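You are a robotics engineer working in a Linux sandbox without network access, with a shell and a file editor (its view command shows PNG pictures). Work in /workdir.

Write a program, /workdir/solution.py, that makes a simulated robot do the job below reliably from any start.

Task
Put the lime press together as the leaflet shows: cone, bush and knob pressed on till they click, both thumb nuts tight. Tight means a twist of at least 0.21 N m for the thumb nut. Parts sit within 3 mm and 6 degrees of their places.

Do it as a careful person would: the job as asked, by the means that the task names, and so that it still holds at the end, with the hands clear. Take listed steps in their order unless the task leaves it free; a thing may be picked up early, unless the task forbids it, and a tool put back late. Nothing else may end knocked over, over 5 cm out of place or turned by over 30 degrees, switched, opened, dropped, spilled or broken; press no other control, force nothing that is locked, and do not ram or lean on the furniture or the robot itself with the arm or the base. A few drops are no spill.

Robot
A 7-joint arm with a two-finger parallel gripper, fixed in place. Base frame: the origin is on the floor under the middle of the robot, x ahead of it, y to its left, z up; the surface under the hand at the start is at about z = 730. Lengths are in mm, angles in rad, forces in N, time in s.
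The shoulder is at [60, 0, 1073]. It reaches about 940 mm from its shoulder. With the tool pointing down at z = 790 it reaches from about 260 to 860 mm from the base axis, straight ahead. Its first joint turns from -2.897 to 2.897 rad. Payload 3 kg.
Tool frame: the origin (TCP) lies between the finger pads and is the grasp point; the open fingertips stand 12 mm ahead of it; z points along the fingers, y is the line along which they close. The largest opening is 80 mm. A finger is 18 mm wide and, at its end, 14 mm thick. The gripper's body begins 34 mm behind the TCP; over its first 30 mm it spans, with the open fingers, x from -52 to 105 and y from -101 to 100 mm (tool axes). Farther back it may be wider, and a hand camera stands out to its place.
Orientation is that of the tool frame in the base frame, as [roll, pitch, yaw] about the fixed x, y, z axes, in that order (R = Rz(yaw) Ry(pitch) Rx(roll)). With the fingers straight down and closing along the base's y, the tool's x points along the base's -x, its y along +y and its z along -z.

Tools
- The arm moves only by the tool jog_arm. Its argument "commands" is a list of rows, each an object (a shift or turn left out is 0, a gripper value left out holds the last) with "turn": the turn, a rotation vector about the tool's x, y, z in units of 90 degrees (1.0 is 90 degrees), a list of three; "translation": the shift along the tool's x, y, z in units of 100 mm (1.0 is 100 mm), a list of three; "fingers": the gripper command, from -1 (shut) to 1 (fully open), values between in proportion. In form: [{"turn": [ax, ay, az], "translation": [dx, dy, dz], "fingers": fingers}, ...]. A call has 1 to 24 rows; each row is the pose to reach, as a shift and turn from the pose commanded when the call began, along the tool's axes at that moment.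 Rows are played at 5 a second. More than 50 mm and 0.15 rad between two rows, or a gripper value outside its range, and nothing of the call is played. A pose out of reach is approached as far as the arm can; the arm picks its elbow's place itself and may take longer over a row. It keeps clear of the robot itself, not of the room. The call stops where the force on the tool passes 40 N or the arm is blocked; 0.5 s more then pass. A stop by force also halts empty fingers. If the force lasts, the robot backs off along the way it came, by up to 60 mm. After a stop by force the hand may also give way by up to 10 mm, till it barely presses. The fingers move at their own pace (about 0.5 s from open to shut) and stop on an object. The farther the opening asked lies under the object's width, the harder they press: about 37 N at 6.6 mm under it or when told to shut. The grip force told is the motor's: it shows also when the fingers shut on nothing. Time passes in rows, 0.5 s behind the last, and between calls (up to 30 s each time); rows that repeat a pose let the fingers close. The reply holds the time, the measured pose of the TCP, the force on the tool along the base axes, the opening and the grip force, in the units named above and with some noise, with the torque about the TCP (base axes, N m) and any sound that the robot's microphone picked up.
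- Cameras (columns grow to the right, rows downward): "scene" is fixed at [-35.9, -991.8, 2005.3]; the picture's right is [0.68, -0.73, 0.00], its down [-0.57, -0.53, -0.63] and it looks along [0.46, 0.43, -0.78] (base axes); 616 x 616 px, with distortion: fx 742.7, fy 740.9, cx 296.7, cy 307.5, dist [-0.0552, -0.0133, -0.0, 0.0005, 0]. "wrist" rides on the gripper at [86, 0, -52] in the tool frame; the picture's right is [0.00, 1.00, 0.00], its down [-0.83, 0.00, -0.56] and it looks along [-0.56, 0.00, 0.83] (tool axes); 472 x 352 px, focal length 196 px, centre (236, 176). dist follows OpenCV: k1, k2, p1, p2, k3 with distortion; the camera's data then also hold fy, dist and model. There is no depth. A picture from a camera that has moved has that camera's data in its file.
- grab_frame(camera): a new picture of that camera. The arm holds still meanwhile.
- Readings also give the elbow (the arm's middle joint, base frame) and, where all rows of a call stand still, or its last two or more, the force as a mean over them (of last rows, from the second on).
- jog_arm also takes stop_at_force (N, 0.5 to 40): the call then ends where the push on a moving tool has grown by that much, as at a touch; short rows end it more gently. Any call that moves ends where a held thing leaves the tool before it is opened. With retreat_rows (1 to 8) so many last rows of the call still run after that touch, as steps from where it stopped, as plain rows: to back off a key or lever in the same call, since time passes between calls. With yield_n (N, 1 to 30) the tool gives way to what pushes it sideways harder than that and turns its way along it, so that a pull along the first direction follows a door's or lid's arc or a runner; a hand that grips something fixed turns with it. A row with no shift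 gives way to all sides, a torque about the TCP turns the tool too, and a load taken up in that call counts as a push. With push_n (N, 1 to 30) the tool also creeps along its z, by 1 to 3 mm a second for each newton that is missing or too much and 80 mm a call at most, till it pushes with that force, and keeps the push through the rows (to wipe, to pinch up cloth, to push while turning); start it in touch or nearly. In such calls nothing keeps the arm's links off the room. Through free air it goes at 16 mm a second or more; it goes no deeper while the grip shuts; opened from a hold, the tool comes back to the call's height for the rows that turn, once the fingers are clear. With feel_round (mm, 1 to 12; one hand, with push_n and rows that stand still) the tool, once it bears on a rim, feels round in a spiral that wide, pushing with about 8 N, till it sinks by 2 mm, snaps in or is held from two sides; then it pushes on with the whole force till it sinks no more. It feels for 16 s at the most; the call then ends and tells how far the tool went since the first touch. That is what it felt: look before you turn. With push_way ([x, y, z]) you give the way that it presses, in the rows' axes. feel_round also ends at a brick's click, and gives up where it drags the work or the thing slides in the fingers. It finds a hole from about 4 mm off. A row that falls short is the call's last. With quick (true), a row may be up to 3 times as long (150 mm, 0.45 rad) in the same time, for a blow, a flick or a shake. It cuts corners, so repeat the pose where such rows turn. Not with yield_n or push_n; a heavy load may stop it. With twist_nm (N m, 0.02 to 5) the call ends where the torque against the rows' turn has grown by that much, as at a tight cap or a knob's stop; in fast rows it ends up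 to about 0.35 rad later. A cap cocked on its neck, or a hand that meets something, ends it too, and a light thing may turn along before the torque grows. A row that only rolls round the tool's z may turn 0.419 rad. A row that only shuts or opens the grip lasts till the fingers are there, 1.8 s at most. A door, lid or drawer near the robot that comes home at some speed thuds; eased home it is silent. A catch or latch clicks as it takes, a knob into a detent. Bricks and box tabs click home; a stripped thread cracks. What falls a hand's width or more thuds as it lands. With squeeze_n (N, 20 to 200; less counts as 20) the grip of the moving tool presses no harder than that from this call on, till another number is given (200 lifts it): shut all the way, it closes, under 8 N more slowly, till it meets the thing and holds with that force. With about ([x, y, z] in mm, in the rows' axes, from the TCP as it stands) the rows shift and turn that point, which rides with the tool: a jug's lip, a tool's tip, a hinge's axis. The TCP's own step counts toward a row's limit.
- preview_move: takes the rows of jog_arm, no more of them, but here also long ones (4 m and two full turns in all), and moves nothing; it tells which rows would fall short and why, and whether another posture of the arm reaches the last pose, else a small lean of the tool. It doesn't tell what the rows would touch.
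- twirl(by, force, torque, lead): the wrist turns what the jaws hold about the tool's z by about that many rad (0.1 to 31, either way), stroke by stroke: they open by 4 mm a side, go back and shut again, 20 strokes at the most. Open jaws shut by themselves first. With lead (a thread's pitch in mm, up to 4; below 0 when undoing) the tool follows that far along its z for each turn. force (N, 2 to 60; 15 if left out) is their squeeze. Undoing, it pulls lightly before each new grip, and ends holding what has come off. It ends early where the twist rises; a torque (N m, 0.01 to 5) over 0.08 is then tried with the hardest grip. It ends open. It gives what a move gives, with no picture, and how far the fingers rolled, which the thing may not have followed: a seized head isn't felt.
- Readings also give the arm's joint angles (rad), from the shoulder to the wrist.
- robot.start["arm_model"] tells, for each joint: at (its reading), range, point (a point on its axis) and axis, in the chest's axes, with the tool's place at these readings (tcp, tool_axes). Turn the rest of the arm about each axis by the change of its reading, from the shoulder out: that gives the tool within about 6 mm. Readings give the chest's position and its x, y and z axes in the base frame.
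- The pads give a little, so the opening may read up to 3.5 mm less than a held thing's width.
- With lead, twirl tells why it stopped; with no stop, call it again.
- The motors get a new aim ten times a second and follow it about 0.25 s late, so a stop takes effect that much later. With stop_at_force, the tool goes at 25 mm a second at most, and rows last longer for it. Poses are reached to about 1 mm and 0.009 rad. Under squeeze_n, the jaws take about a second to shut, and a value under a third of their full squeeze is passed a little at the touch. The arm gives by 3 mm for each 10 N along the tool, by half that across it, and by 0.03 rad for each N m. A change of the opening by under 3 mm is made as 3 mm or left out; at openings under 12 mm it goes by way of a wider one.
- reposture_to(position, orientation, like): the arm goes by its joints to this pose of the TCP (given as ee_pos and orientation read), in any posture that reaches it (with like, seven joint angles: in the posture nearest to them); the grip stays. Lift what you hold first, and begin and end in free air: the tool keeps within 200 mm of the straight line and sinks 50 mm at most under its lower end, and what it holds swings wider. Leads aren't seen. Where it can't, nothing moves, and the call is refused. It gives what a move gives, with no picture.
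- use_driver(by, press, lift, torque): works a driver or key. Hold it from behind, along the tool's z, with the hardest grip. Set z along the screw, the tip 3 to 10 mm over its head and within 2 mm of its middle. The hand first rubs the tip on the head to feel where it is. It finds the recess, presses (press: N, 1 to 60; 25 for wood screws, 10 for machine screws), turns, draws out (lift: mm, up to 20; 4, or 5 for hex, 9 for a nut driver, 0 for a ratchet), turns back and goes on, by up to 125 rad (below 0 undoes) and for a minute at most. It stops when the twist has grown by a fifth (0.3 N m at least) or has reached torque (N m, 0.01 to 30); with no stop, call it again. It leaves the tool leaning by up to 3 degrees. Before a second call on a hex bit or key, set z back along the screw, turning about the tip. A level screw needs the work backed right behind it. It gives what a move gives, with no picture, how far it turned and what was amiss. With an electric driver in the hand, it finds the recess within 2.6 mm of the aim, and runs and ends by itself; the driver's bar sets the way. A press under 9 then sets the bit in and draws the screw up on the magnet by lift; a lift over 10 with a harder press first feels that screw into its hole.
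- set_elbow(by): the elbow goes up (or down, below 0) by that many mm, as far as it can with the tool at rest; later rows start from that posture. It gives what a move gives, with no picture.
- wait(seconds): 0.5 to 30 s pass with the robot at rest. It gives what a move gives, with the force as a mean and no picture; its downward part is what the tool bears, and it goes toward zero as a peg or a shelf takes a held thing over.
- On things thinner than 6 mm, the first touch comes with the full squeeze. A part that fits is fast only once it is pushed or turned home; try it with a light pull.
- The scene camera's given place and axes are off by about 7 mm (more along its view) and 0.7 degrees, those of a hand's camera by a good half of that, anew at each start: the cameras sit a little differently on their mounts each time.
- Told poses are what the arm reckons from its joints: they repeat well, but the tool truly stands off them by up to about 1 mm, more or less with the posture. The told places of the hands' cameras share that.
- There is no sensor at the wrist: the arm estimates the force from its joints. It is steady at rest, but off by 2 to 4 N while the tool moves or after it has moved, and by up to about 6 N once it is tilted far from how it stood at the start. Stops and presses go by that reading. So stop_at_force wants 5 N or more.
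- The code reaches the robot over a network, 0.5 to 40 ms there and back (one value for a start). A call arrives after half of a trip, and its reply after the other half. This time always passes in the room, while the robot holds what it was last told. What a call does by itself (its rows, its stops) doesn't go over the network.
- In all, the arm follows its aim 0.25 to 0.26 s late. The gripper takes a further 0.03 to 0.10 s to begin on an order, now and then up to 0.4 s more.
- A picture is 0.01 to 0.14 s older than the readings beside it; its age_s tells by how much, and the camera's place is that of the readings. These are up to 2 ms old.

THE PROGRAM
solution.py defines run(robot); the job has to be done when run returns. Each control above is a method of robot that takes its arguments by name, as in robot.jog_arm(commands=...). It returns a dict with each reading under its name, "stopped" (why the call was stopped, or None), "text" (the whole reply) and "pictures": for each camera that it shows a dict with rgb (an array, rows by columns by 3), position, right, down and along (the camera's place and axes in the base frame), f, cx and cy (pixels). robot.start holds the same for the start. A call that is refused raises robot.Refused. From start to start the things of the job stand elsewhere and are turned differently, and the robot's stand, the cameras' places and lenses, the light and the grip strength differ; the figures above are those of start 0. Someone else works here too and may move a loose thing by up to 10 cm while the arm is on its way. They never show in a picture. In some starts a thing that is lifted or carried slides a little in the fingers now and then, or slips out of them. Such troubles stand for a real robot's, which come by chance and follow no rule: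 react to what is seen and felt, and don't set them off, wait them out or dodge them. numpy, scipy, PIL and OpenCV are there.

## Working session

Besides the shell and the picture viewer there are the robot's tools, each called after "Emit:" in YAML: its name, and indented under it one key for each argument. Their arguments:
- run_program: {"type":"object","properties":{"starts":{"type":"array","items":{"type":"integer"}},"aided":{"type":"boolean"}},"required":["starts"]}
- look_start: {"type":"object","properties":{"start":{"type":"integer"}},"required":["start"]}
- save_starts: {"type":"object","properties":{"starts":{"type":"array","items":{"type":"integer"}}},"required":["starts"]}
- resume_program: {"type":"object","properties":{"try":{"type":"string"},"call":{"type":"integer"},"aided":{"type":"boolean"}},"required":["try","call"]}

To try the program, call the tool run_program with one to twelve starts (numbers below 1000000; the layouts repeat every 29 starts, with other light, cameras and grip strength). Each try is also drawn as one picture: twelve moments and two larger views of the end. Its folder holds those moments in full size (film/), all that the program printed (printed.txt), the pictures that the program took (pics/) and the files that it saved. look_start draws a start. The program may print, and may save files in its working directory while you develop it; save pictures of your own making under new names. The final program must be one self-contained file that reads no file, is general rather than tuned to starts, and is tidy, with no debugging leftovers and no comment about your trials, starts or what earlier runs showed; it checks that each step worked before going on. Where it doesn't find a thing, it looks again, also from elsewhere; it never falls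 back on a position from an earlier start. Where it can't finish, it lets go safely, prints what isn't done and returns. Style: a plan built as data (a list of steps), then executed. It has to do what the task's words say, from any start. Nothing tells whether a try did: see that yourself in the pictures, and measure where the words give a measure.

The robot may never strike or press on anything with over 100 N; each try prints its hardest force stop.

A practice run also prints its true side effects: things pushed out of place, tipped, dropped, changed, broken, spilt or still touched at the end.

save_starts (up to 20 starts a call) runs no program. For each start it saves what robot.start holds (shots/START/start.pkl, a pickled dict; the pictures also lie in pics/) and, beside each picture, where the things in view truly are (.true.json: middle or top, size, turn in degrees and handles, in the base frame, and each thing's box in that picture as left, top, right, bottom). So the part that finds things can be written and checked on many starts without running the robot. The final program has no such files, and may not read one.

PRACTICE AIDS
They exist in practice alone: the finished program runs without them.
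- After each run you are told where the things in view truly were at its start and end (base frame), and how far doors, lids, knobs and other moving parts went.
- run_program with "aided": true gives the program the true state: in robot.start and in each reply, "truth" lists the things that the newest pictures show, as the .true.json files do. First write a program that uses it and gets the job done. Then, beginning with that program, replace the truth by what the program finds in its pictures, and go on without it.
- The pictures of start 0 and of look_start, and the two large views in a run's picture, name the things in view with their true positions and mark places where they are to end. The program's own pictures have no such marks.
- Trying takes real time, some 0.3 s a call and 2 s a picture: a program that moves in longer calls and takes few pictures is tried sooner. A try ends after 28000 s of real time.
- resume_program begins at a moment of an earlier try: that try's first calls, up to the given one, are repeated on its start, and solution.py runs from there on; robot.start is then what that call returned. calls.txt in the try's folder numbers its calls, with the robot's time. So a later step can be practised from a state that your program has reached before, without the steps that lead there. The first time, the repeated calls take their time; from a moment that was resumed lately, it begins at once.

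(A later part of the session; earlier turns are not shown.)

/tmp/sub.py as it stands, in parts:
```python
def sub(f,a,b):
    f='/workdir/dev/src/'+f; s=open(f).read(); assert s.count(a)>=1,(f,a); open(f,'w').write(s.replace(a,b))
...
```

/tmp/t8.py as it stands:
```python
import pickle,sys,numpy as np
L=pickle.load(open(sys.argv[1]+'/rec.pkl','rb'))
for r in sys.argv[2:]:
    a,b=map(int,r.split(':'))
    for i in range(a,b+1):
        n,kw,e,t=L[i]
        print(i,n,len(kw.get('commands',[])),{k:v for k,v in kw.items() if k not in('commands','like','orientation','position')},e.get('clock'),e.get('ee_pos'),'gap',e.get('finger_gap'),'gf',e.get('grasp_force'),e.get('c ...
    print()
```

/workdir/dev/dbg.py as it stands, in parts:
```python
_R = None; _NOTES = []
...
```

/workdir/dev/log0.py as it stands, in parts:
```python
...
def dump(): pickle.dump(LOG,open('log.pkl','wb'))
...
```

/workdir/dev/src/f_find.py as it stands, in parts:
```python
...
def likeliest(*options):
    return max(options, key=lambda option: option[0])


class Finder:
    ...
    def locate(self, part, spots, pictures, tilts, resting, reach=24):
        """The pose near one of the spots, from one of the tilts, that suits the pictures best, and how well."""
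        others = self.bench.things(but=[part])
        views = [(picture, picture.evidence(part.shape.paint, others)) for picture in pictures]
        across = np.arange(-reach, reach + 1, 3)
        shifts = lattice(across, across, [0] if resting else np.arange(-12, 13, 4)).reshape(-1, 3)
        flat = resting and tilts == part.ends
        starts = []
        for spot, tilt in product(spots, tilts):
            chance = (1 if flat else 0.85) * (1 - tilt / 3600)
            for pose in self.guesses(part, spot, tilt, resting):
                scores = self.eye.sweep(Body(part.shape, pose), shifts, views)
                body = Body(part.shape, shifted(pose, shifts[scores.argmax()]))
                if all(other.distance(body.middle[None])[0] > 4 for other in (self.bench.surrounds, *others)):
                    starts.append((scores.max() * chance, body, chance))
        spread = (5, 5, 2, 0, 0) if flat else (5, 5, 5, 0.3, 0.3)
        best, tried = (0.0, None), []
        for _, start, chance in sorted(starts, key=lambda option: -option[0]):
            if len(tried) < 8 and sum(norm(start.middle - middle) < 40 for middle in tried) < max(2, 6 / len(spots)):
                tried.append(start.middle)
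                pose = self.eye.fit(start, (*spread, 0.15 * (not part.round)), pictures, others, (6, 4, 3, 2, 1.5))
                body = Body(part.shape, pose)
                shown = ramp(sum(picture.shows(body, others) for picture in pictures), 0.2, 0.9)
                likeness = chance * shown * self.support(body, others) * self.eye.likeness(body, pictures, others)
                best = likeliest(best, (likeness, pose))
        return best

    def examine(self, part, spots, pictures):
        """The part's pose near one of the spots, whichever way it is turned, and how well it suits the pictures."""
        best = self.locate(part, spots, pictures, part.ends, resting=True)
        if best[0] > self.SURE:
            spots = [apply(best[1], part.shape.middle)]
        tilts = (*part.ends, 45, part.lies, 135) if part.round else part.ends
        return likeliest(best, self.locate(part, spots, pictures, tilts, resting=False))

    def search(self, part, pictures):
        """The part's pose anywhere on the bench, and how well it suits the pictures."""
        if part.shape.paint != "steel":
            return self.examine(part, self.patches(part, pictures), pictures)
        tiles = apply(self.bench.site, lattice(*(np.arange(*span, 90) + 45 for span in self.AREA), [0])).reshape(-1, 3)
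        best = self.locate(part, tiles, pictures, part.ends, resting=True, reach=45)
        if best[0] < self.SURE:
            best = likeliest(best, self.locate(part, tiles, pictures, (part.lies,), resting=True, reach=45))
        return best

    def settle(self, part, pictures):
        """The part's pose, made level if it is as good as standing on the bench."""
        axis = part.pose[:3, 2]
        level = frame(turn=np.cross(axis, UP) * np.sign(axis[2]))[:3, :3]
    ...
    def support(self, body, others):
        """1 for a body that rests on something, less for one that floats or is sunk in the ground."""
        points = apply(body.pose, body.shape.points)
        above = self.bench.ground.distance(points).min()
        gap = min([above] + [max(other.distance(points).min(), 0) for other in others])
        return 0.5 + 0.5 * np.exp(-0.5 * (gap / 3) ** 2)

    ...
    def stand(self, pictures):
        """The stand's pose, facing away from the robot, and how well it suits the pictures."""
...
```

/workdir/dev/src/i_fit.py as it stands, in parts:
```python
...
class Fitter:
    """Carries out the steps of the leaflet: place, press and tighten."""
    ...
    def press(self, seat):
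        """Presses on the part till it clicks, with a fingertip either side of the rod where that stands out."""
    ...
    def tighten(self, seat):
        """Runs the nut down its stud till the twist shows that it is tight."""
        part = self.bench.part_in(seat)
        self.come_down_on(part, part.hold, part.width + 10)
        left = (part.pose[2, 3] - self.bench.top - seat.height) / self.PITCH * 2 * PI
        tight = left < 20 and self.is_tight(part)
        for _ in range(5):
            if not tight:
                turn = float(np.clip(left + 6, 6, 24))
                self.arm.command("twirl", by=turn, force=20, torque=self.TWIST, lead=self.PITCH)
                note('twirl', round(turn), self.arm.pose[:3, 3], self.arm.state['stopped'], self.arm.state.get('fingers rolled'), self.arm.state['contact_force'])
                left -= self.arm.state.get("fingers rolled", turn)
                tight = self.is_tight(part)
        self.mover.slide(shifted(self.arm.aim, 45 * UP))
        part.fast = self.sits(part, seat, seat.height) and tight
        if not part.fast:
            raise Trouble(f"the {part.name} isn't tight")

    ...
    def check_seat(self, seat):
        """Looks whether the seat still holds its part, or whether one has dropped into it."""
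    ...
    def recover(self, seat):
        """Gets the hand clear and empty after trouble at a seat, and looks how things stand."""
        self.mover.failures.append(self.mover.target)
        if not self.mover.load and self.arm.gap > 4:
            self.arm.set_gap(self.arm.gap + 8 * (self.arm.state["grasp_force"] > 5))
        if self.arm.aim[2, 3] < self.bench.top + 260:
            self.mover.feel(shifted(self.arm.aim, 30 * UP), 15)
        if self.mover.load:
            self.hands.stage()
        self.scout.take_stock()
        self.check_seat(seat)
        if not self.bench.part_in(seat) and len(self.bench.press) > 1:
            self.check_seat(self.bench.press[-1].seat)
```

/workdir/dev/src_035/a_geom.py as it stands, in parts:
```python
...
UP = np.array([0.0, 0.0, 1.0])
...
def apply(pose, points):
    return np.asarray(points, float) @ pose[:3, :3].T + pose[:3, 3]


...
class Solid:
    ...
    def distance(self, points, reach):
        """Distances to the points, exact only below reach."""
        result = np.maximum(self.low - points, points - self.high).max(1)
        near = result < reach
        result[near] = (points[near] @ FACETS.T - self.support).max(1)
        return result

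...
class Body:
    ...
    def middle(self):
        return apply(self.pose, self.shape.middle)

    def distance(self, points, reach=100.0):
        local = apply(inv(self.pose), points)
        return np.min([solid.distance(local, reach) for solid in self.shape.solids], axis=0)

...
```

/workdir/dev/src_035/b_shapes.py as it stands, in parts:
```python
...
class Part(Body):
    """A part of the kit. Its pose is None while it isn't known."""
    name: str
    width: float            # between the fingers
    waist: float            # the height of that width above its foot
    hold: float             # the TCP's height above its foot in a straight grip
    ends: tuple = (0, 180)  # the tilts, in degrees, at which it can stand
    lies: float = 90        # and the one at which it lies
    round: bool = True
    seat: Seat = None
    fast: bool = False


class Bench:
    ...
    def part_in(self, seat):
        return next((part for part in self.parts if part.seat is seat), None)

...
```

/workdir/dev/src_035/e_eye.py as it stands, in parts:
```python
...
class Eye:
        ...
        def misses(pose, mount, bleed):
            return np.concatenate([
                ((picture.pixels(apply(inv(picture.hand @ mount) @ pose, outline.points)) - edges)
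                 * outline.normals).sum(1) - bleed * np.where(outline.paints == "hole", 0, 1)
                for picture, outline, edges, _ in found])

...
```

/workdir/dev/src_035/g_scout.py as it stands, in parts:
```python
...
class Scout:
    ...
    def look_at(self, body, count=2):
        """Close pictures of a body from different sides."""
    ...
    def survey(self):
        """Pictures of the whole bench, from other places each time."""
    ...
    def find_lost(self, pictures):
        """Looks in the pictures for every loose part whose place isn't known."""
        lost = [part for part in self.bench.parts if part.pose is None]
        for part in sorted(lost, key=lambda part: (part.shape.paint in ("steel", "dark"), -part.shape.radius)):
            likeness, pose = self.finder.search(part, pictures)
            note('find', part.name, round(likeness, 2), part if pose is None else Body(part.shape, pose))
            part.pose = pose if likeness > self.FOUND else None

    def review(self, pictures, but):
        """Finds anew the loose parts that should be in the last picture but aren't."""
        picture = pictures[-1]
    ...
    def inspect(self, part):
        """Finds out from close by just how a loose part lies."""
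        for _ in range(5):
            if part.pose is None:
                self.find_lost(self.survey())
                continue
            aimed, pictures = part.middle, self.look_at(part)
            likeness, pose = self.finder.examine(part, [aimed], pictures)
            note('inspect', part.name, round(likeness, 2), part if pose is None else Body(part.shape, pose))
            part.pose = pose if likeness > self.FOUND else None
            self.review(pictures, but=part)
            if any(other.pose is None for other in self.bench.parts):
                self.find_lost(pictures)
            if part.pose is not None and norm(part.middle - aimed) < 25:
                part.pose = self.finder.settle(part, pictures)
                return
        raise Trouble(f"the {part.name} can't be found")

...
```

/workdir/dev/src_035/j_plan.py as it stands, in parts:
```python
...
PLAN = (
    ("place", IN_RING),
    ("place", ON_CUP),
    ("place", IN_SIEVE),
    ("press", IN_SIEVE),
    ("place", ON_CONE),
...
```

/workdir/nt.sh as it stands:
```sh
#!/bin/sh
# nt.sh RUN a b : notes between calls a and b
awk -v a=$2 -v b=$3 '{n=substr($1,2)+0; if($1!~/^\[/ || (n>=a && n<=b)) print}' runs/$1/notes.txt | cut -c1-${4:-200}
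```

View /workdir/runs/043_start10/film.png

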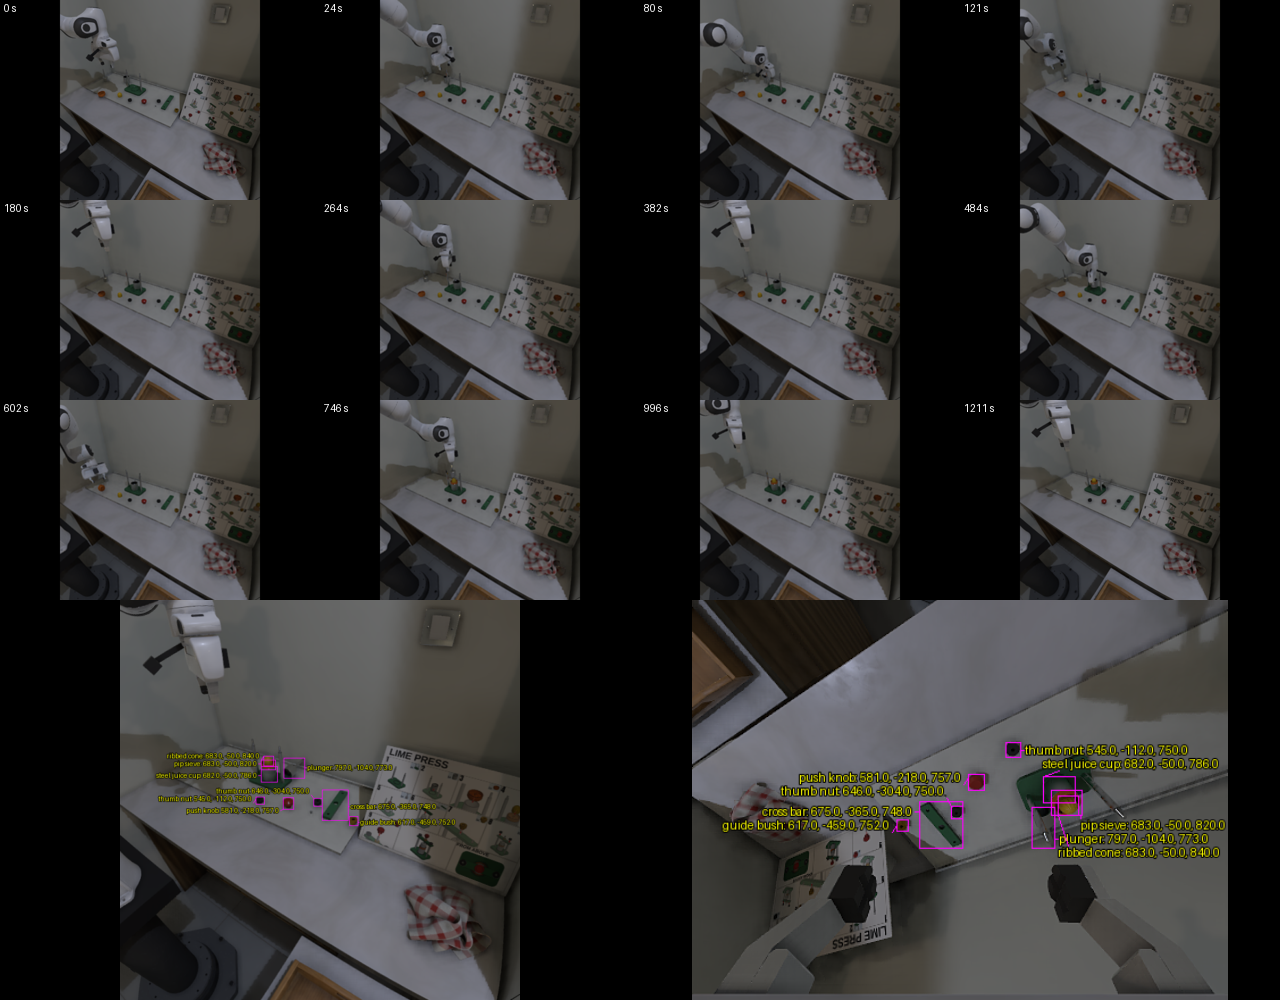

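```bash
cd /workdir; for s in 12 4; do echo == $s; sed -n '/DROP/,$p' runs/043_start$s/notes.txt | grep -v -E "hover 0.[4-9]|gap |grip \[|mate|line up|stock|heard|find .* 0\.[012]|Not done" | cut -c1-130 | awk '{k=$2" "$3" "$4; gsub(/0\.[0-9]+/,"",k); c[k]++; if (c[k]<6) print}' | head -90; done
```

```text
== 12
[47] ===== DROP cup 5 32
[47] ## Trouble: the cup was let fall
[57] find cup 0.39 [690.8 374.2 760.3] t87 (true [682.0, -99.0, 786.0] t0)
[63] inspect cup 0.14 [673.7 355.7 754.5] t93 (true [682.0, -99.0, 786.0] t0)
[73] find cup 0.56 [683.9 -99.3 784.2] t0 (true [682.0, -99.0, 786.0] t0)
[78] inspect cup 0.51 [682.4 -99.2 786.2] t0 (true [682.0, -99.0, 786.0] t0)
[95] insert [0. 0.] short by 0.5 [0.6, -0.2, -2.6]
[103] sits cup [0.55 0.59] 0.8 [ 681.5 -100.2  786.6] t1 (true [682.0, -101.0, 787.0] t2)
[107] inspect sieve 0.86 [503.7 101.2 753.5] t0 (true [504.0, 101.0, 754.0] t0)
[120] ===== DROP sieve 0 0
[120] ## Trouble: the sieve was let fall
[130] find sieve 0.47 [686.9 -99.2 818.5] t60 (true [683.0, -101.0, 820.0] t0)
[134] sits sieve [0.88 0.89] 1.4 [683.6 -99.8 820.3] t1 (true [683.0, -101.0, 820.0] t0)
[140] inspect cone 0.87 [576.1 227.4 760.4] t0 (true [576.0, 227.0, 760.0] t0)
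[155] ===== DROP cone 50 21
[155] ## Trouble: the cone was let fall
[165] find cone 0.7 [554.4 -79.8 759. ] t91 (true [554.0, -80.0, 760.0] t90)
[169] sits sieve [0.88 0.88] 1.4 [ 683.4 -100.2  820. ] t1 (true [683.0, -101.0, 820.0] t0)
[174] inspect cone 0.72 [554.1 -80.3 760.4] t90 (true [554.0, -80.0, 760.0] t90)
[185] stage [532.59 116.05 759.3 ] cost 2.28 tilt 12
[200] inspect cone 0.89 [534.1 112.7 760.6] t0 (true [534.0, 112.0, 760.0] t0)
[216] insert [ 0.95 -0.73] short by -0.1 [-0.7, -0.2, 0.4]
[223] sits cone [0.72 0.77] 1.4 [ 683.6 -100.4  842.9] t1 (true [683.0, -101.0, 841.0] t0)
[231] pressed 870.1 [-5.5, 0.0, 19.9] True
[237] inspect plunger 0.84 [714.1 285.3 804.1] t0 (true [714.0, 285.0, 804.0] t0)
[252] ===== DROP plunger 55 23
[252] ## Trouble: the plunger was let fall
[263] find plunger 0.3 [832.9 140.2 758. ] t101 (true [239.0, -406.0, 18.0] t103)
[267] sits plunger [0.12 0.15] 1.1 [682.7 -99.2 889.6] t1 (true [239.0, -406.0, 18.0] t103)
[275] find plunger 0.31 [ 477.6 -508.5  750.4] t99 (true [239.0, -406.0, 18.0] t103)
[279] inspect plunger 0.06 [ 489.9 -499.1  741.6] t45 (true [239.0, -406.0, 18.0] t103)
[287] find plunger 0.34 [797.8 347.1 803.8] t0 (true [239.0, -406.0, 18.0] t103)
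[292] inspect plunger 0.14 [787.8 348.7 786.7] t0 (true [239.0, -406.0, 18.0] t103)
[302] ## Trouble: the plunger can't be found
[315] sits plunger [0.12 0.14] 1.3 [682.5 -99.4 889.3] t1 (true [239.0, -406.0, 18.0] t103)
[323] find plunger 0.33 [801.6 351.9 804.4] t0 (true [239.0, -406.0, 18.0] t103)
[327] inspect plunger 0.21 [803.3 359.  791.1] t0 (true [239.0, -406.0, 18.0] t103)
[354] find plunger 0.36 [808.5 358.6 792.7] t0 (true [239.0, -406.0, 18.0] t103)
[372] inspect plunger 0.14 [816.2 339.2 741.2] t47 (true [239.0, -406.0, 18.0] t103)
[417] sits plunger [0.12 0.15] 1.5 [682.8 -98.9 889.1] t2 (true [239.0, -406.0, 18.0] t103)
[515] sits plunger [0.11 0.11] 1.6 [ 683.  -100.2  886.8] t2 (true [239.0, -406.0, 18.0] t103)
[530] review thumb nut 0.3
[567] sits plunger [0.13 0.12] 1.1 [683.1 -99.5 886.9] t2 (true [239.0, -406.0, 18.0] t103)
cpu 883 pics 197 calls 615
== 4
[49] ===== DROP cup 35 15
[49] ## Trouble: the cup was let fall
[59] find cup 0.36 [319.9 815.  762.9] t96 (true [610.0, 482.0, 790.0] t11)
[63] inspect cup 0.15 [294.2 795.6 756.6] t87 (true [610.0, 482.0, 790.0] t11)
[74] find cup 0.45 [610.7 483.7 783.1] t0 (true [610.0, 482.0, 790.0] t11)
[80] inspect cup 0.48 [609.3 481.6 790.1] t12 (true [610.0, 482.0, 790.0] t11)
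[93] ##   [93] STOPPED reposture_to: the held thing left the tool; the commanded pose is now the measured one F=[-0.3, -0.1, 0.2] 
[93] ## Trouble: the cup slipped out of the fingers
[102] find cup 0.31 [605.3 466.6 787. ] t0 (true [604.0, 465.0, 791.0] t0)
[110] sits cup [0.   0.07] 3.6 [587.1 449.2 779.9] t11 (true [604.0, 465.0, 791.0] t0)
[116] inspect cup 0.29 [603.2 464.6 790.6] t0 (true [604.0, 465.0, 791.0] t0)
[125] find cup 0.36 [319. 814. 763.] t93 (true [604.0, 465.0, 791.0] t0)
[129] inspect cup 0.17 [327.2 827.3 758.3] t88 (true [604.0, 465.0, 791.0] t0)
[140] find cup 0.39 [606.4 467.8 785.3] t0 (true [604.0, 465.0, 791.0] t0)
[147] inspect cup 0.28 [603.1 464.7 790.7] t0 (true [604.0, 465.0, 791.0] t0)
[147] ## Trouble: the cup can't be found
[165] sits cup [0.   0.07] 3.4 [588.  449.9 780.1] t10 (true [604.0, 465.0, 791.0] t0)
[201] ## Trouble: the cup can't be found
[217] sits cup [0.05 0.07] 2.8 [587.4 446.  782.3] t7 (true [604.0, 465.0, 791.0] t0)
[255] ## Trouble: the cup can't be found
[275] sits cup [0.01 0.07] 3.6 [588.1 449.5 779.2] t11 (true [604.0, 465.0, 791.0] t0)
[299] insert [0. 0.] short by -0.0 [1.0, -0.5, 0.4]
[308] sits cup [0.64 0.65] 0.9 [586.6 446.3 785.9] t1 (true [588.0, 447.0, 786.0] t0)
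[313] inspect sieve 0.86 [293.6 637.8 753.9] t0 (true [295.0, 637.0, 754.0] t0)
[328] ===== DROP sieve 42 15
[338] find sieve 0.62 [714.8 283.7 753.1] t0 (true [717.0, 283.0, 756.0] t5)
[346] sits cup [0.58 0.6 ] 0.9 [586.  446.5 785.2] t2 (true [588.0, 447.0, 786.0] t0)
[350] inspect sieve 0.69 [715.7 282.7 755.5] t0 (true [717.0, 283.0, 756.0] t5)
[361] ##   [361] STOPPED jog_arm: stopped in row 5: the held thing left the tool; the commanded pose is now the measured one F=[1.
[372] find sieve 0.48 [585.7 442.  829.3] t149 (true [589.0, 444.0, 824.0] t20)
[376] sits sieve [0.43 0.79] 3.4 [588.4 443.8 824.7] t20 (true [589.0, 444.0, 824.0] t20)
[384] sits cup [0.27 0.42] 2.2 [587.3 447.5 783.2] t1 (true [588.0, 447.0, 786.0] t0)
[388] inspect sieve 0.68 [587.9 444.1 824.1] t20 (true [589.0, 444.0, 824.0] t20)
[388] review thumb nut 0.17
[397] stage [353.08 554.06 763.58] cost 0.49 tilt 0
[407] inspect sieve 0.86 [353.2 554.5 753.8] t0 (true [354.0, 554.0, 754.0] t0)
[423] insert [-2.42 -0.68] short by 0.9 [2.2, -0.7, 2.8]
[430] sits sieve [0.83 0.84] 1.2 [586.4 447.  819.7] t1 (true [587.0, 447.0, 820.0] t0)
[434] inspect cone 0.84 [410.5 344.1 760.6] t0 (true [411.0, 344.0, 760.0] t0)
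[449] ===== DROP cone 59 37
[461] find cone 0.49 [511.7 651.1 761.6] t0 (true [514.0, 647.0, 760.0] t90)
[465] sits sieve [0.85 0.86] 1.2 [586.7 446.8 819.8] t1 (true [587.0, 447.0, 820.0] t0)
[472] inspect cone 0.63 [514.1 647.2 759.8] t90 (true [514.0, 647.0, 760.0] t90)
[485] stage [366.83 574.89 765.59] cost 4.34 tilt 90
[493] inspect cone 0.7 [374.7 572.4 759.6] t90 (true [375.0, 572.0, 760.0] t90)
[505] stage [348.53 553.33 758.33] cost 1.41 tilt 8
[522] inspect cone 0.83 [351.2 553.  760.6] t0 (true [352.0, 553.0, 760.0] t0)
[532] ##   [532] STOPPED reposture_to: the held thing left the tool; the commanded pose is now the measured one F=[2.5, -2.2, 0.6]
[541] find cone 0.82 [436.5 537.1 759.7] t0 (true [438.0, 537.0, 760.0] t0)
[545] sits sieve [0.9 0.9] 0.9 [586.6 447.1 819.9] t1 (true [587.0, 447.0, 820.0] t0)
[551] inspect cone 0.87 [436.6 537.3 760.6] t0 (true [438.0, 537.0, 760.0] t0)
[567] insert [-1.21 -0.99] short by 0.3 [0.2, 0.8, 1.4]
[574] sits cone [0.56 0.66] 0.7 [586.7 446.8 843.6] t4 (true [588.0, 446.0, 841.0] t0)
[582] pressed 870.3 [-3.6, -2.8, 20.0] True
[588] inspect plunger 0.68 [387.1 751.8 804.5] t0 (true [388.0, 752.0, 804.0] t0)
[597] stage [311.23 552.9  846.7 ] cost 0.46 tilt 0
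[606] inspect plunger 0.86 [310.8 553.4 803.9] t0 (true [312.0, 553.0, 804.0] t0)
[618] ===== DROP plunger 0 0
[632] sits plunger [0.69 0.69] 0.6 [587.1 447.  884.4] t0 (true [588.0, 447.0, 884.0] t0)
[636] inspect cross bar 0.86 [754.4 314.7 747.4] t0 (true [755.0, 314.0, 748.0] t0)
[649] ===== DROP cross bar 0 0
[666] sits cross bar [0.11 0.3 ] 2.3 [585.2 451.1 914.1] t1 (true [588.0, 450.0, 923.0] t12)
[670] sits plunger [0.23 0.23] 0.5 [587.5 446.7 883.9] t0 (true [588.0, 447.0, 884.0] t0)
[727] sits cross bar [0.11 0.27] 1.9 [587.8 448.1 911.6] t7 (true [588.0, 450.0, 923.0] t12)
[731] sits plunger [0.21 0.21] 0.6 [587.8 446.8 883.8] t0 (true [588.0, 447.0, 884.0] t0)
[735] inspect plunger 0.21 [587.4 446.8 883.9] t0 (true [588.0, 447.0, 884.0] t0)
[743] find plunger 0.32 [161.4 580.7 758.7] t111 (true [588.0, 447.0, 884.0] t0)
[747] inspect plunger 0.11 [151.1 593.3 741.3] t90 (true [588.0, 447.0, 884.0] t0)
[778] sits plunger [0.22 0.23] 0.6 [587.5 446.8 883.9] t0 (true [588.0, 447.0, 884.0] t0)
[835] sits cross bar [0.12 0.3 ] 2.1 [584.9 451.4 913.1] t3 (true [588.0, 450.0, 923.0] t12)
[839] sits plunger [0.21 0.22] 0.5 [587.6 446.7 884.4] t0 (true [588.0, 447.0, 884.0] t0)
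[843] inspect plunger 0.07 [563.  437.2 873. ] t98 (true [588.0, 447.0, 884.0] t0)
[869] find plunger 0.3 [397.5 826.5 761.7] t101 (true [588.0, 447.0, 884.0] t0)
[945] sits cross bar [0.11 0.31] 2.1 [586.7 449.1 912. ] t7 (true [588.0, 450.0, 923.0] t12)
[979] find plunger 0.35 [400.9 826.7 762.4] t105 (true [588.0, 447.0, 884.0] t0)
[1057] sits cross bar [0.11 0.25] 1.9 [589.6 446.2 912. ] t6 (true [588.0, 450.0, 923.0] t12)
[1073] find plunger 0.31 [399.2 829.9 761.1] t101 (true [588.0, 447.0, 884.0] t0)
[1154] find plunger 0.33 [553.9 643.8 769.5] t87 (true [588.0, 447.0, 884.0] t0)
[1257] find cross bar 0.66 [587.8 450.7 922.7] t14 (true [588.0, 450.0, 923.0] t12)
[1280] inspect cross bar 0.4 [570.7 466.9 923.5] t14 (true [588.0, 450.0, 923.0] t12)
[1283] hover 0.38 [ 1.9  -1.22 -4.48] cost 0.52 lean 0
[1404] find cross bar 0.42 [595.  427.8 933.5] t17 (true [588.0, 450.0, 923.0] t12)
cpu 1486 pics 462 calls 1414
```

```bash
cd /workdir; ./nt.sh 043_start4 1255 1330 | cut -c1-170; python3 /tmp/t8.py runs/043_start4 1281:1290 | cut -c1-200; python3 rec.py runs/043_start4 1.3 2 663:667
```

```text
[1257] find cross bar 0.66 [587.8 450.7 922.7] t14 (true [588.0, 450.0, 923.0] t12)
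[1257] ## Trouble: the cross bar can't be found
[1266] stock 0.53 0.53 [-0.2  -0.05]
[1270] sits cross bar [0.11 0.33] 2.0 [587.1 449.4 913.6] t6 (true [588.0, 450.0, 923.0] t12)
[1275] sits plunger [0.63 0.64] 0.6 [587.2 446.9 883.9] t0 (true [588.0, 447.0, 884.0] t0)
[1280] inspect cross bar 0.4 [570.7 466.9 923.5] t14 (true [588.0, 450.0, 923.0] t12)
[1283] hover 0.38 [ 1.9  -1.22 -4.48] cost 0.52 lean 0
[1283] ## Trouble: the cross bar isn't where it was
[1295] stock 0.65 0.67 [-0.35 -0.47]
[1295] find cross bar 0.19 [615.4 532.9 861.3] t8 (true [588.0, 450.0, 923.0] t12)
[1299] sits cross bar [0.12 0.29] 2.3 [584.3 451.1 911.9] t8 (true [588.0, 450.0, 923.0] t12)
[1303] sits plunger [0.2  0.21] 0.6 [587.9 446.8 883.8] t1 (true [588.0, 447.0, 884.0] t0)
[1307] inspect plunger 0.2 [587.4 447.3 883.8] t0 (true [588.0, 447.0, 884.0] t0)
[1307] find cross bar 0.16 [622.6 455.6 888.3] t22 (true [588.0, 450.0, 923.0] t12)
[1307] find plunger 0.13 [377.9 149.4 792.4] t0 (true [588.0, 447.0, 884.0] t0)
[1315] find cross bar 0.19 [647.7 477.4 864.9] t8 (true [588.0, 450.0, 923.0] t12)
[1315] find plunger 0.27 [919.8 309.6 763.6] t90 (true [588.0, 447.0, 884.0] t0)
[1323] find cross bar 0.14 [674.3 535.1 748.6] t0 (true [588.0, 450.0, 923.0] t12)
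[1323] find plunger 0.35 [401.9 825.  763.2] t107 (true [588.0, 447.0, 884.0] t0)
[1328] inspect plunger 0.15 [384.8 846.8 751.9] t100 (true [588.0, 447.0, 884.0] t0)
[1328] find cross bar 0.0 None
[1328] find plunger 0.11 [633.4 567.  804.5] t0 (true [588.0, 447.0, 884.0] t0)
cpu 1486 pics 462 calls 1414
1281 jog_arm 1 {} 2881.9 [590.5, 382.0, 1103.9] gap 47.6 gf 0.0 [1.8, 0.9, 0.1]  
1282 reposture_to 0 {} 2883.5 [572.3, 468.2, 983.3] gap 47.6 gf 0.0 [1.0, -0.9, 0.1]  
1283 grab_frame 0 {'camera': 'wrist'} None None gap None gf None None  
1284 jog_arm 1 {} 2884.4 [572.3, 468.1, 983.7] gap 47.6 gf 0.2 [0.6, -1.1, 0.2]  
1285 jog_arm 8 {'stop_at_force': 15} 2886.5 [572.0, 468.0, 1014.2] gap 47.6 gf 0.0 [1.1, -0.5, 0.7]  
1286 reposture_to 0 {} 2889.4 [389.5, 189.4, 1173.4] gap 47.6 gf 0.0 [0.8, 0.9, 0.9]  
1287 jog_arm 1 {} 2890.4 [389.5, 189.4, 1173.5] gap 79.6 gf 0.1 [0.9, 0.8, 0.9]  
1288 reposture_to 0 {} 2891.8 [491.2, 165.6, 1146.2] gap 79.6 gf 0.0 [0.5, 1.2, -0.6]  
1289 reposture_to 0 {} 2893.1 [588.1, 122.4, 1092.4] gap 79.6 gf 0.1 [0.2, 0.6, 0.0]  
1290 grab_frame 0 {'camera': 'wrist'} None None gap None gf None None  
```

View /workdir/v/a.png

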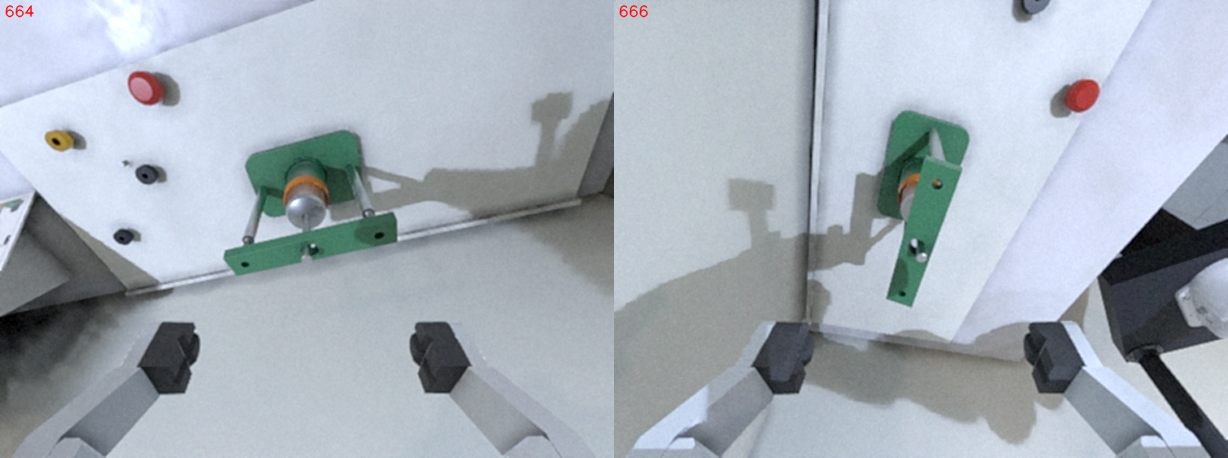

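```bash
cd /workdir; cat > /tmp/e11.py <<'EOF'
exec(open('/workdir/dev/sub.py').read())
f='f_find.py'
sub(f,'''        flat = resting and tilts == part.ends
        starts = []
''','''        flat = resting and tilts == part.ends
        solids = [self.bench.surrounds] + (others if part.shape.paint == "steel" else [])
        starts = []
''')
sub(f,'''                if all(other.distance(body.middle[None])[0] > 4 for other in (self.bench.surrounds, *others)):
                    starts.append((scores.max() * chance, body, chance))
''','''                if all(solid.distance(body.middle[None])[0] > 4 for solid in solids):
                    credit = chance * 0.8 ** sum(norm(body.middle - miss) < 40 for miss in part.misses)
                    starts.append((scores.max() * credit, body, credit))
''')
sub(f,'''        if best[0] < self.SURE:
            best = likeliest(best, self.locate(part, tiles, pictures, (part.lies,), resting=True, reach=45))
        return best
''','''        if best[0] < self.SURE:
            in_press = apply(self.bench.stand.pose, [50 * UP, 140 * UP])
            best = likeliest(best, self.locate(part, in_press, pictures, (0, 20), resting=False))
        if best[0] < self.SURE:
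            best = likeliest(best, self.locate(part, tiles, pictures, (part.lies,), resting=True, reach=45))
        return best
''')
sub(f,'[max(other.distance(points).min(), 0) for other in others]','[max(other.distance(points).min() - 5, 0) for other in others]')
f='b_shapes.py'
sub(f,'''    fast: bool = False
''','''    fast: bool = False
    misses: tuple = ()      # places where it seemed to be but wasn't
''')
f='g_scout.py'
sub(f,'''        for _ in range(5):
            if part.pose is None:
                self.find_lost(self.survey())
                continue
''','''        for turn in range(7):
            if part.pose is None:
                self.find_lost(self.survey() if turn % 3 else self.look_at(self.bench.stand, 3))
                continue
''')
sub(f,'''            part.pose = pose if likeness > self.FOUND else None
            self.review(pictures, but=part)
''','''            part.pose = pose if likeness > self.FOUND else None
            part.misses = () if likeness > self.FOUND else (*part.misses[-3:], aimed)
            self.review(pictures, but=part)
''')
f='i_fit.py'
sub(f,'''        if not self.bench.part_in(seat) and len(self.bench.press) > 1:
            self.check_seat(self.bench.press[-1].seat)
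''','''        all_found = all(part.pose is not None for part in self.bench.parts)
        if all_found and not self.bench.part_in(seat) and len(self.bench.press) > 1:
            self.check_seat(self.bench.press[-1].seat)
''')
EOF
python3 /tmp/e11.py
cat >> dev/dbg.py <<'EOF'
_STATES = {}; _perform = Fitter.perform
def _snap_perform(self, action, seat):
    b = self.bench; seats = [s for _, s in PLAN]
    _STATES[len(_R.log) - 1] = dict(step=PLAN.index((action, seat)), site=b.site, stand=b.stand.pose, parts=[(p.pose, seats.index(p.seat) if p.seat else None, p.fast) for p in b.parts],
        eye=(self.eye.mount, self.eye.told_mount, self.eye.bleed), perch=vars(self.mover.perch), load=self.mover.load is not None)
    _pk.dump(_STATES, open('states.pkl', 'wb'))
    return _perform(self, action, seat)
Fitter.perform = _snap_perform
EOF
./build.sh
```

```text
1812 solution.py
```

```bash
cd /workdir; cat > /tmp/e12.py <<'EOF'
exec(open('/workdir/dev/sub.py').read())
f='f_find.py'
sub(f,'''credit = chance * 0.8 ** sum(norm(body.middle - miss) < 40 for miss in part.misses)''','''credit = chance * (0.7 if any(norm(body.middle - miss) < 40 for miss in part.misses) else 1)''')
f='g_scout.py'
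sub(f,'''            likeness, pose = self.finder.examine(part, [aimed], pictures)
''','''            part.misses = tuple(miss for miss in part.misses if norm(miss - aimed) > 60)
            likeness, pose = self.finder.examine(part, [aimed], pictures)
''')
sub(f,'''            part.misses = () if likeness > self.FOUND else (*part.misses[-3:], aimed)
''','''            part.misses = (*part.misses, aimed) if part.pose is None else ()
''')
EOF
python3 /tmp/e12.py; ./build.sh
```

```text
1813 solution.py
```

Emit:
run_program:
  starts: [1015,1016,1018,1019,1021,1022,1023,1024]

```text
start 1015: the program ran to its end; ended at 1144 s after 581 calls; force stops 0; side effects: none; picture: runs/044_start1015/film.png
truly, at the start (base frame, mm): steel juice cup middle [790.0, 101.0, 772.0], turned -76.0 degrees; pip sieve middle [501.0, -40.0, 754.0], turned -179.0 degrees; plunger middle [785.0, -29.0, 804.0], turned 93.0 degrees; cross bar middle [723.0, -309.0, 748.0], turned 86.0 degrees; ribbed cone middle [569.0, 231.0, 760.0], turned 178.0 degrees; guide bush middle [428.0, -171.0, 740.0], turned -152.0 degrees; thumb nut middle [549.0, -474.0, 750.0], turned -176.0 degrees; thumb nut middle [682.0, -506.0, 750.0], turned -124.0 degrees; push knob middle [518.0, -400.0, 757.0], turned -106.0 degrees; press stand middle [682.0, -100.0, 829.0], turned -90.0 degrees; white board middle [662.0, -100.0, 742.0], turned -90.0 degrees
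truly, at the end (base frame, mm): steel juice cup middle [683.0, -100.0, 786.0], turned -136.0 degrees; pip sieve middle [682.0, -100.0, 820.0], turned -178.0 degrees; plunger middle [683.0, -100.0, 884.0], turned 93.0 degrees; cross bar middle [683.0, -100.0, 898.0], turned 90.0 degrees; guide bush middle [683.0, -100.0, 905.0], turned 60.0 degrees; thumb nut middle [682.0, -168.0, 912.0], turned 163.0 degrees; thumb nut middle [682.0, -32.0, 912.0], turned -17.0 degrees; push knob middle [683.0, -100.0, 952.0], turned -75.0 degrees
[223] ## Trouble: the fingers met something on the way to the bush
[389] ## Trouble: the thumb nut slipped out of the fingers
[426] ## Trouble: the thumb nut slipped out of the fingers
[581] ## The lime press is put together.

start 1016: the program ran to its end; ended at 840 s after 398 calls; force stops 0; side effects: none; picture: runs/044_start1016/film.png
truly, at the start (base frame, mm): steel juice cup middle [523.0, 636.0, 772.0], turned -64.0 degrees; pip sieve middle [407.0, 498.0, 754.0], turned -163.0 degrees; plunger middle [373.0, 697.0, 804.0], turned 172.0 degrees; cross bar middle [755.0, 328.0, 748.0], turned -26.0 degrees; ribbed cone middle [368.0, 395.0, 760.0], turned -153.0 degrees; guide bush middle [672.0, 176.0, 752.0], turned 149.0 degrees; thumb nut middle [572.0, 291.0, 750.0], turned -132.0 degrees; thumb nut middle [877.0, 223.0, 750.0], turned -86.0 degrees; push knob middle [790.0, 118.0, 757.0], turned 155.0 degrees
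truly, at the end (base frame, mm): steel juice cup middle [589.0, 447.0, 786.0], turned -123.0 degrees; pip sieve middle [589.0, 446.0, 820.0], turned -163.0 degrees; plunger middle [588.0, 446.0, 884.0], turned 142.0 degrees; cross bar middle [588.0, 446.0, 898.0], turned -45.0 degrees; guide bush middle [588.0, 446.0, 905.0], turned 73.0 degrees; thumb nut middle [637.0, 398.0, 912.0], turned -116.0 degrees; thumb nut middle [540.0, 494.0, 912.0], turned -82.0 degrees; push knob middle [588.0, 446.0, 952.0], turned -175.0 degrees
[398] ## The lime press is put together.

start 1018: the program ran to its end; ended at 1002 s after 504 calls; force stops 0; side effects: none; picture: runs/044_start1018/film.png
truly, at the start (base frame, mm): steel juice cup middle [375.0, 782.0, 772.0], turned -40.0 degrees; pip sieve middle [426.0, 362.0, 754.0], turned -159.0 degrees; plunger middle [341.0, 651.0, 804.0], turned 137.0 degrees; cross bar middle [757.0, 377.0, 748.0], turned 78.0 degrees; ribbed cone middle [312.0, 460.0, 760.0], turned 93.0 degrees; guide bush middle [625.0, 218.0, 752.0], turned -151.0 degrees; thumb nut middle [363.0, 427.0, 750.0], turned 119.0 degrees; thumb nut middle [890.0, 243.0, 750.0], turned -22.0 degrees; push knob middle [749.0, 106.0, 757.0], turned 46.0 degrees; press stand middle [588.0, 447.0, 829.0], turned -45.0 degrees; white board middle [574.0, 433.0, 742.0], turned -45.0 degrees
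truly, at the end (base frame, mm): steel juice cup middle [590.0, 447.0, 786.0], turned -101.0 degrees; pip sieve middle [590.0, 447.0, 820.0], turned -160.0 degrees; plunger middle [590.0, 448.0, 884.0], turned 106.0 degrees; cross bar middle [589.0, 448.0, 898.0], turned 135.0 degrees; guide bush middle [589.0, 448.0, 905.0], turned -151.0 degrees; thumb nut middle [637.0, 398.0, 912.0], turned 61.0 degrees; thumb nut middle [541.0, 495.0, 912.0], turned -152.0 degrees; push knob middle [590.0, 448.0, 952.0], turned 76.0 degrees
[125] ## Trouble: the cone isn't where it was
[504] ## The lime press is put together.

start 1019: the program ran to its end; ended at 878 s after 414 calls; force stops 0; side effects: none; picture: runs/044_start1019/film.png
truly, at the start (base frame, mm): steel juice cup middle [509.0, 570.0, 772.0], turned -79.0 degrees; plunger middle [388.0, 752.0, 804.0], turned 135.0 degrees; cross bar middle [755.0, 314.0, 748.0], turned 158.0 degrees; ribbed cone middle [412.0, 344.0, 760.0], turned -55.0 degrees; guide bush middle [713.0, 120.0, 752.0], turned 8.0 degrees; thumb nut middle [703.0, 239.0, 750.0], turned 45.0 degrees; thumb nut middle [847.0, 223.0, 750.0], turned 133.0 degrees; push knob middle [583.0, 213.0, 757.0], turned -99.0 degrees
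truly, at the end (base frame, mm): steel juice cup middle [588.0, 447.0, 786.0], turned -65.0 degrees; pip sieve middle [587.0, 448.0, 820.0], turned -159.0 degrees; plunger middle [588.0, 447.0, 884.0], turned 90.0 degrees; cross bar middle [588.0, 446.0, 898.0], turned 135.0 degrees; guide bush middle [588.0, 446.0, 905.0], turned 7.0 degrees; thumb nut middle [636.0, 398.0, 912.0], turned 9.0 degrees; thumb nut middle [540.0, 494.0, 912.0], turned 83.0 degrees; push knob middle [588.0, 447.0, 952.0], turned -85.0 degrees
[313] ## Trouble: the thumb nut slipped out of the fingers
[414] ## The lime press is put together.

start 1021: the program ran to its end; ended at 888 s after 400 calls; force stops 0; side effects: none; picture: runs/044_start1021/film.png
truly, at the start (base frame, mm): steel juice cup middle [802.0, -98.0, 772.0], turned 66.0 degrees; pip sieve middle [523.0, 193.0, 754.0], turned 116.0 degrees; plunger middle [754.0, 177.0, 804.0], turned 135.0 degrees; cross bar middle [706.0, -379.0, 748.0], turned -93.0 degrees; ribbed cone middle [523.0, -38.0, 760.0], turned -112.0 degrees; guide bush middle [597.0, -239.0, 752.0], turned 98.0 degrees; thumb nut middle [527.0, -320.0, 750.0], turned 17.0 degrees; thumb nut middle [690.0, -257.0, 750.0], turned 147.0 degrees; push knob middle [502.0, -210.0, 757.0], turned -155.0 degrees; press stand middle [682.0, -50.0, 829.0], turned -90.0 degrees; white board middle [662.0, -50.0, 742.0], turned -90.0 degrees
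truly, at the end (base frame, mm): steel juice cup middle [683.0, -50.0, 786.0], turned 66.0 degrees; pip sieve middle [684.0, -51.0, 820.0], turned 117.0 degrees; plunger middle [683.0, -50.0, 884.0], turned 120.0 degrees; cross bar middle [683.0, -50.0, 898.0], turned -90.0 degrees; guide bush middle [683.0, -50.0, 905.0], turned -172.0 degrees; thumb nut middle [682.0, 18.0, 912.0], turned 48.0 degrees; thumb nut middle [682.0, -118.0, 912.0], turned 73.0 degrees; push knob middle [683.0, -50.0, 952.0], turned -139.0 degrees
[400] ## The lime press is put together.

start 1022: the program ran to its end; ended at 1485 s after 716 calls; force stops 0; side effects: none; picture: runs/044_start1022/film.png
truly, at the start (base frame, mm): steel juice cup middle [727.0, 340.0, 772.0], turned 57.0 degrees; pip sieve middle [596.0, 271.0, 754.0], turned -7.0 degrees; plunger middle [694.0, 138.0, 804.0], turned -151.0 degrees; cross bar middle [752.0, -290.0, 748.0], turned -90.0 degrees; ribbed cone middle [523.0, 179.0, 760.0], turned -167.0 degrees; guide bush middle [464.0, -89.0, 744.0], turned 87.0 degrees; thumb nut middle [522.0, 40.0, 750.0], turned -174.0 degrees; thumb nut middle [690.0, -297.0, 750.0], turned -117.0 degrees; push knob middle [596.0, -435.0, 757.0], turned 51.0 degrees; press stand middle [682.0, -50.0, 829.0], turned -90.0 degrees; white board middle [662.0, -50.0, 742.0], turned -90.0 degrees
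truly, at the end (base frame, mm): steel juice cup middle [682.0, -50.0, 786.0], turned 49.0 degrees; pip sieve middle [682.0, -50.0, 820.0], turned -145.0 degrees; plunger middle [683.0, -51.0, 884.0], turned -165.0 degrees; cross bar middle [683.0, -51.0, 898.0], turned -90.0 degrees; guide bush middle [683.0, -51.0, 905.0], turned -89.0 degrees; thumb nut middle [682.0, 18.0, 912.0], turned -142.0 degrees; thumb nut middle [682.0, -118.0, 912.0], turned -87.0 degrees; push knob middle [683.0, -51.0, 952.0], turned 85.0 degrees
[44] ## Trouble: the cup slipped out of the fingers
[126] ## Trouble: the cup slipped out of the fingers
[208] ## Trouble: the cup can't be reached
[373] ## Trouble: the cone isn't where it was
[716] ## The lime press is put together.

start 1023: the program ran to its end; ended at 936 s after 418 calls; force stops 0; side effects: none; picture: runs/044_start1023/film.png
truly, at the start (base frame, mm): steel juice cup middle [657.0, 520.0, 772.0], turned 40.0 degrees; pip sieve middle [366.0, 556.0, 754.0], turned -176.0 degrees; plunger middle [347.0, 694.0, 804.0], turned 32.0 degrees; cross bar middle [848.0, 244.0, 748.0], turned 126.0 degrees; ribbed cone middle [253.0, 567.0, 760.0], turned 123.0 degrees; guide bush middle [502.0, 398.0, 752.0], turned 99.0 degrees; thumb nut middle [742.0, 225.0, 750.0], turned -116.0 degrees; thumb nut middle [694.0, 383.0, 750.0], turned -23.0 degrees; push knob middle [526.0, 306.0, 757.0], turned 7.0 degrees
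truly, at the end (base frame, mm): steel juice cup middle [588.0, 445.0, 786.0], turned -21.0 degrees; pip sieve middle [588.0, 445.0, 820.0], turned 139.0 degrees; plunger middle [588.0, 446.0, 884.0], turned 1.0 degrees; cross bar middle [588.0, 446.0, 898.0], turned 134.0 degrees; guide bush middle [588.0, 446.0, 905.0], turned 24.0 degrees; thumb nut middle [540.0, 494.0, 912.0], turned -117.0 degrees; thumb nut middle [635.0, 396.0, 912.0], turned 0.0 degrees; push knob middle [588.0, 446.0, 952.0], turned 7.0 degrees
[418] ## The lime press is put together.

start 1024: the program ran to its end; ended at 1329 s after 678 calls; force stops 0; side effects: none; picture: runs/044_start1024/film.png
truly, at the start (base frame, mm): steel juice cup middle [803.0, -150.0, 772.0], turned 176.0 degrees; pip sieve middle [611.0, 145.0, 754.0], turned 145.0 degrees; plunger middle [805.0, 171.0, 804.0], turned 36.0 degrees; cross bar middle [708.0, -267.0, 748.0], turned -179.0 degrees; ribbed cone middle [499.0, -38.0, 760.0], turned -134.0 degrees; guide bush middle [432.0, -251.0, 740.0], turned -137.0 degrees; thumb nut middle [541.0, -291.0, 750.0], turned -95.0 degrees; thumb nut middle [749.0, -526.0, 750.0], turned -131.0 degrees; push knob middle [590.0, -373.0, 757.0], turned -20.0 degrees; press stand middle [682.0, -150.0, 829.0], turned -90.0 degrees
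truly, at the end (base frame, mm): steel juice cup middle [682.0, -151.0, 786.0], turned 124.0 degrees; pip sieve middle [681.0, -151.0, 820.0], turned 49.0 degrees; plunger middle [682.0, -151.0, 884.0], turned 19.0 degrees; cross bar middle [682.0, -151.0, 898.0], turned -91.0 degrees; guide bush middle [682.0, -151.0, 905.0], turned 105.0 degrees; thumb nut middle [680.0, -219.0, 912.0], turned -114.0 degrees; thumb nut middle [682.0, -83.0, 912.0], turned 105.0 degrees; push knob middle [682.0, -151.0, 952.0], turned 48.0 degrees
[70] ## Trouble: the cup slipped out of the fingers
[99] ## Trouble: the sieve slipped out of the fingers
[343] ## Trouble: the bush slipped out of the fingers
[374] ## Trouble: the bush slipped out of the fingers
[630] ## Trouble: the knob slipped out of the fingers
[678] ## The lime press is put together.
```

```bash
cd /workdir; cp -r dev/src dev/src_044; ./nt.sh 044_start1022 30 330 | grep -v -E "hover 0.[4-9]|gap |mate|line up|heard" | cut -c1-170; ./nt.sh 044_start1015 205 270 | cut -c1-170
```

```text
[33] inspect cup 0.86 [727.2 339.  771. ] t0
[41] grip [0.5  0.45 0.52 0.26 0.   0.  ] [-0.81  0.   45.86  0.11] [-1.7   0.06 46.06  0.74]
[44] ##   [44] STOPPED jog_arm: stopped in row 4: the held thing left the tool; the commanded pose is now the measured one F=[3.1, -2.2, -2.3] p=[681.6, -53.0, 939.6]
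[44] ## Trouble: the cup slipped out of the fingers
[53] stock 0.76 0.77 [0.05 0.23]
[53] find cup 0.76 [561.5 -69.6 771.1] t180
[57] inspect cup 0.76 [561.3 -69.7 771.9] t180
[68] stage [ 532.34 -200.55  778.69] cost 7.22 tilt 102
[87] inspect cup 0.67 [ 527.6 -203.1  770.2] t91
[102] grip [0.29 0.48 0.54 0.3  0.17 0.13] [21.84 -0.   40.28 27.99] [20.92 -0.02 41.68 26.14]
[103] stage [ 532.54 -200.65  789.37] cost 1.15 tilt 0
[116] inspect cup 0.82 [ 532.2 -201.   771. ] t0
[126] ##   [126] STOPPED reposture_to: the held thing left the tool; the commanded pose is now the measured one F=[0.0, -0.5, -2.5] p=[682.5, -50.5, 1037.8]
[126] ## Trouble: the cup slipped out of the fingers
[136] stock 0.73 0.74 [ 0.26 -0.03]
[136] find cup 0.64 [770.7 -56.3 772.2] t90
[140] inspect cup 0.52 [770.7 -55.7 773.6] t89
[147] draw [ 0. 40.  0.] [ 0.6  -0.32 -4.41] [1.0, 0.3, -3.9]
[148] pressing [-1.6, 0.8, 7.9] [772.7 -71.4 811.2]
[149] drawn [0.6, -5.1, 8.9] [772.9 -34.1 811.3] None
[156] inspect cup 0.64 [773.6 -18.4 770.7] t91
[165] draw [ 0. 40.  0.] [ 0.32 -0.32 -2.2 ] [0.4, -0.3, -1.5]
[166] pressing [-0.4, -0.7, 7.7] [775.  -33.6 811.4]
[167] drawn [1.7, -6.1, 7.3] [775.9   4.2 811.3] None
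[173] inspect cup 0.56 [775.1  18.7 771.6] t88
[177] inspect plunger 0.68 [694.4 137.3 804.1] t0
[186] stage [653.18 158.18 846.8 ] cost 2.06 tilt 0
[195] inspect cup 0.32 [774.6  21.2 777.6] t88
[201] draw [ 0. 40.  0.] [ 0.35  0.32 -6.82] [1.5, -1.3, 0.6]
[202] pressing [0.7, -0.6, 7.7] [782.2   2.3 812.7]
[203] drawn [0.3, -4.9, 6.3] [783.   40.  812.5] None
[208] inspect cup 0.37 [771.   63.1 782.5] t136
[208] ## Trouble: the cup can't be reached
[217] stock 0.74 0.74 [-0.05 -0.21]
[223] inspect cup 0.65 [776.3  58.3 770.8] t91
[231] draw [-30.61  73.91   0.  ] [ 0.89  0.18 -3.35] [-0.4, 0.7, -2.5]
[232] pressing [-2.5, 0.5, 7.9] [782.8  45.1 811.1]
[233] drawn [3.2, -5.1, 7.8] [753.1 117.2 811.2] None
[238] inspect cup 0.72 [758.5 131.1 771.6] t91
[242] inspect plunger 0.77 [652.2 159.  804.4] t0
[251] stage [622.09 128.2  847.  ] cost 2.13 tilt 0
[261] inspect cup 0.73 [758.4 131.  771.2] t91
[272] grip [0.21 0.28 0.32 0.1  0.08 0.  ] [ -33.76   -0.     -9.33 -119.63] [ -37.92   -0.32  -11.58 -119.5 ]
[273] stage [ 525.77 -206.73  780.58] cost 5.69 tilt 90
[283] inspect cup 0.69 [ 531.6 -202.5  770.6] t90
[299] grip [0.34 0.54 0.56 0.19 0.13 0.1 ] [21.01  0.   40.98 27.23] [19.39 -0.2  42.17 25.41]
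[300] stage [ 531.51 -200.5   789.15] cost 1.14 tilt 0
[314] inspect cup 0.84 [ 532.8 -200.7  771.1] t0
[330] insert [0. 0.] short by 0.1 [0.9, 0.4, -2.9]
cpu 304 pics 169 calls 717
[211] inspect bush 0.74 [529.6 110.5 756.3] t90
[221] hover 0.77 [-0.05 -1.58  0.2 ] cost 2.84 lean 63
[223] ## Trouble: the fingers met something on the way to the bush
[239] stock 0.75 0.77 [-0.35 -0.29]
[243] sits cross bar [0.75 0.75] 1.0 [ 683.1 -100.7  898.9] t2
[247] inspect bush 0.74 [529.6 110.6 756. ] t89
[253] hover 0.97 [-0.7  -0.08  0.42] cost 3.21 lean 35
[256] gap 26.4
[259] stage [535.07 112.83 760.42] cost 0.18 tilt 0
cpu 116 pics 132 calls 582
```

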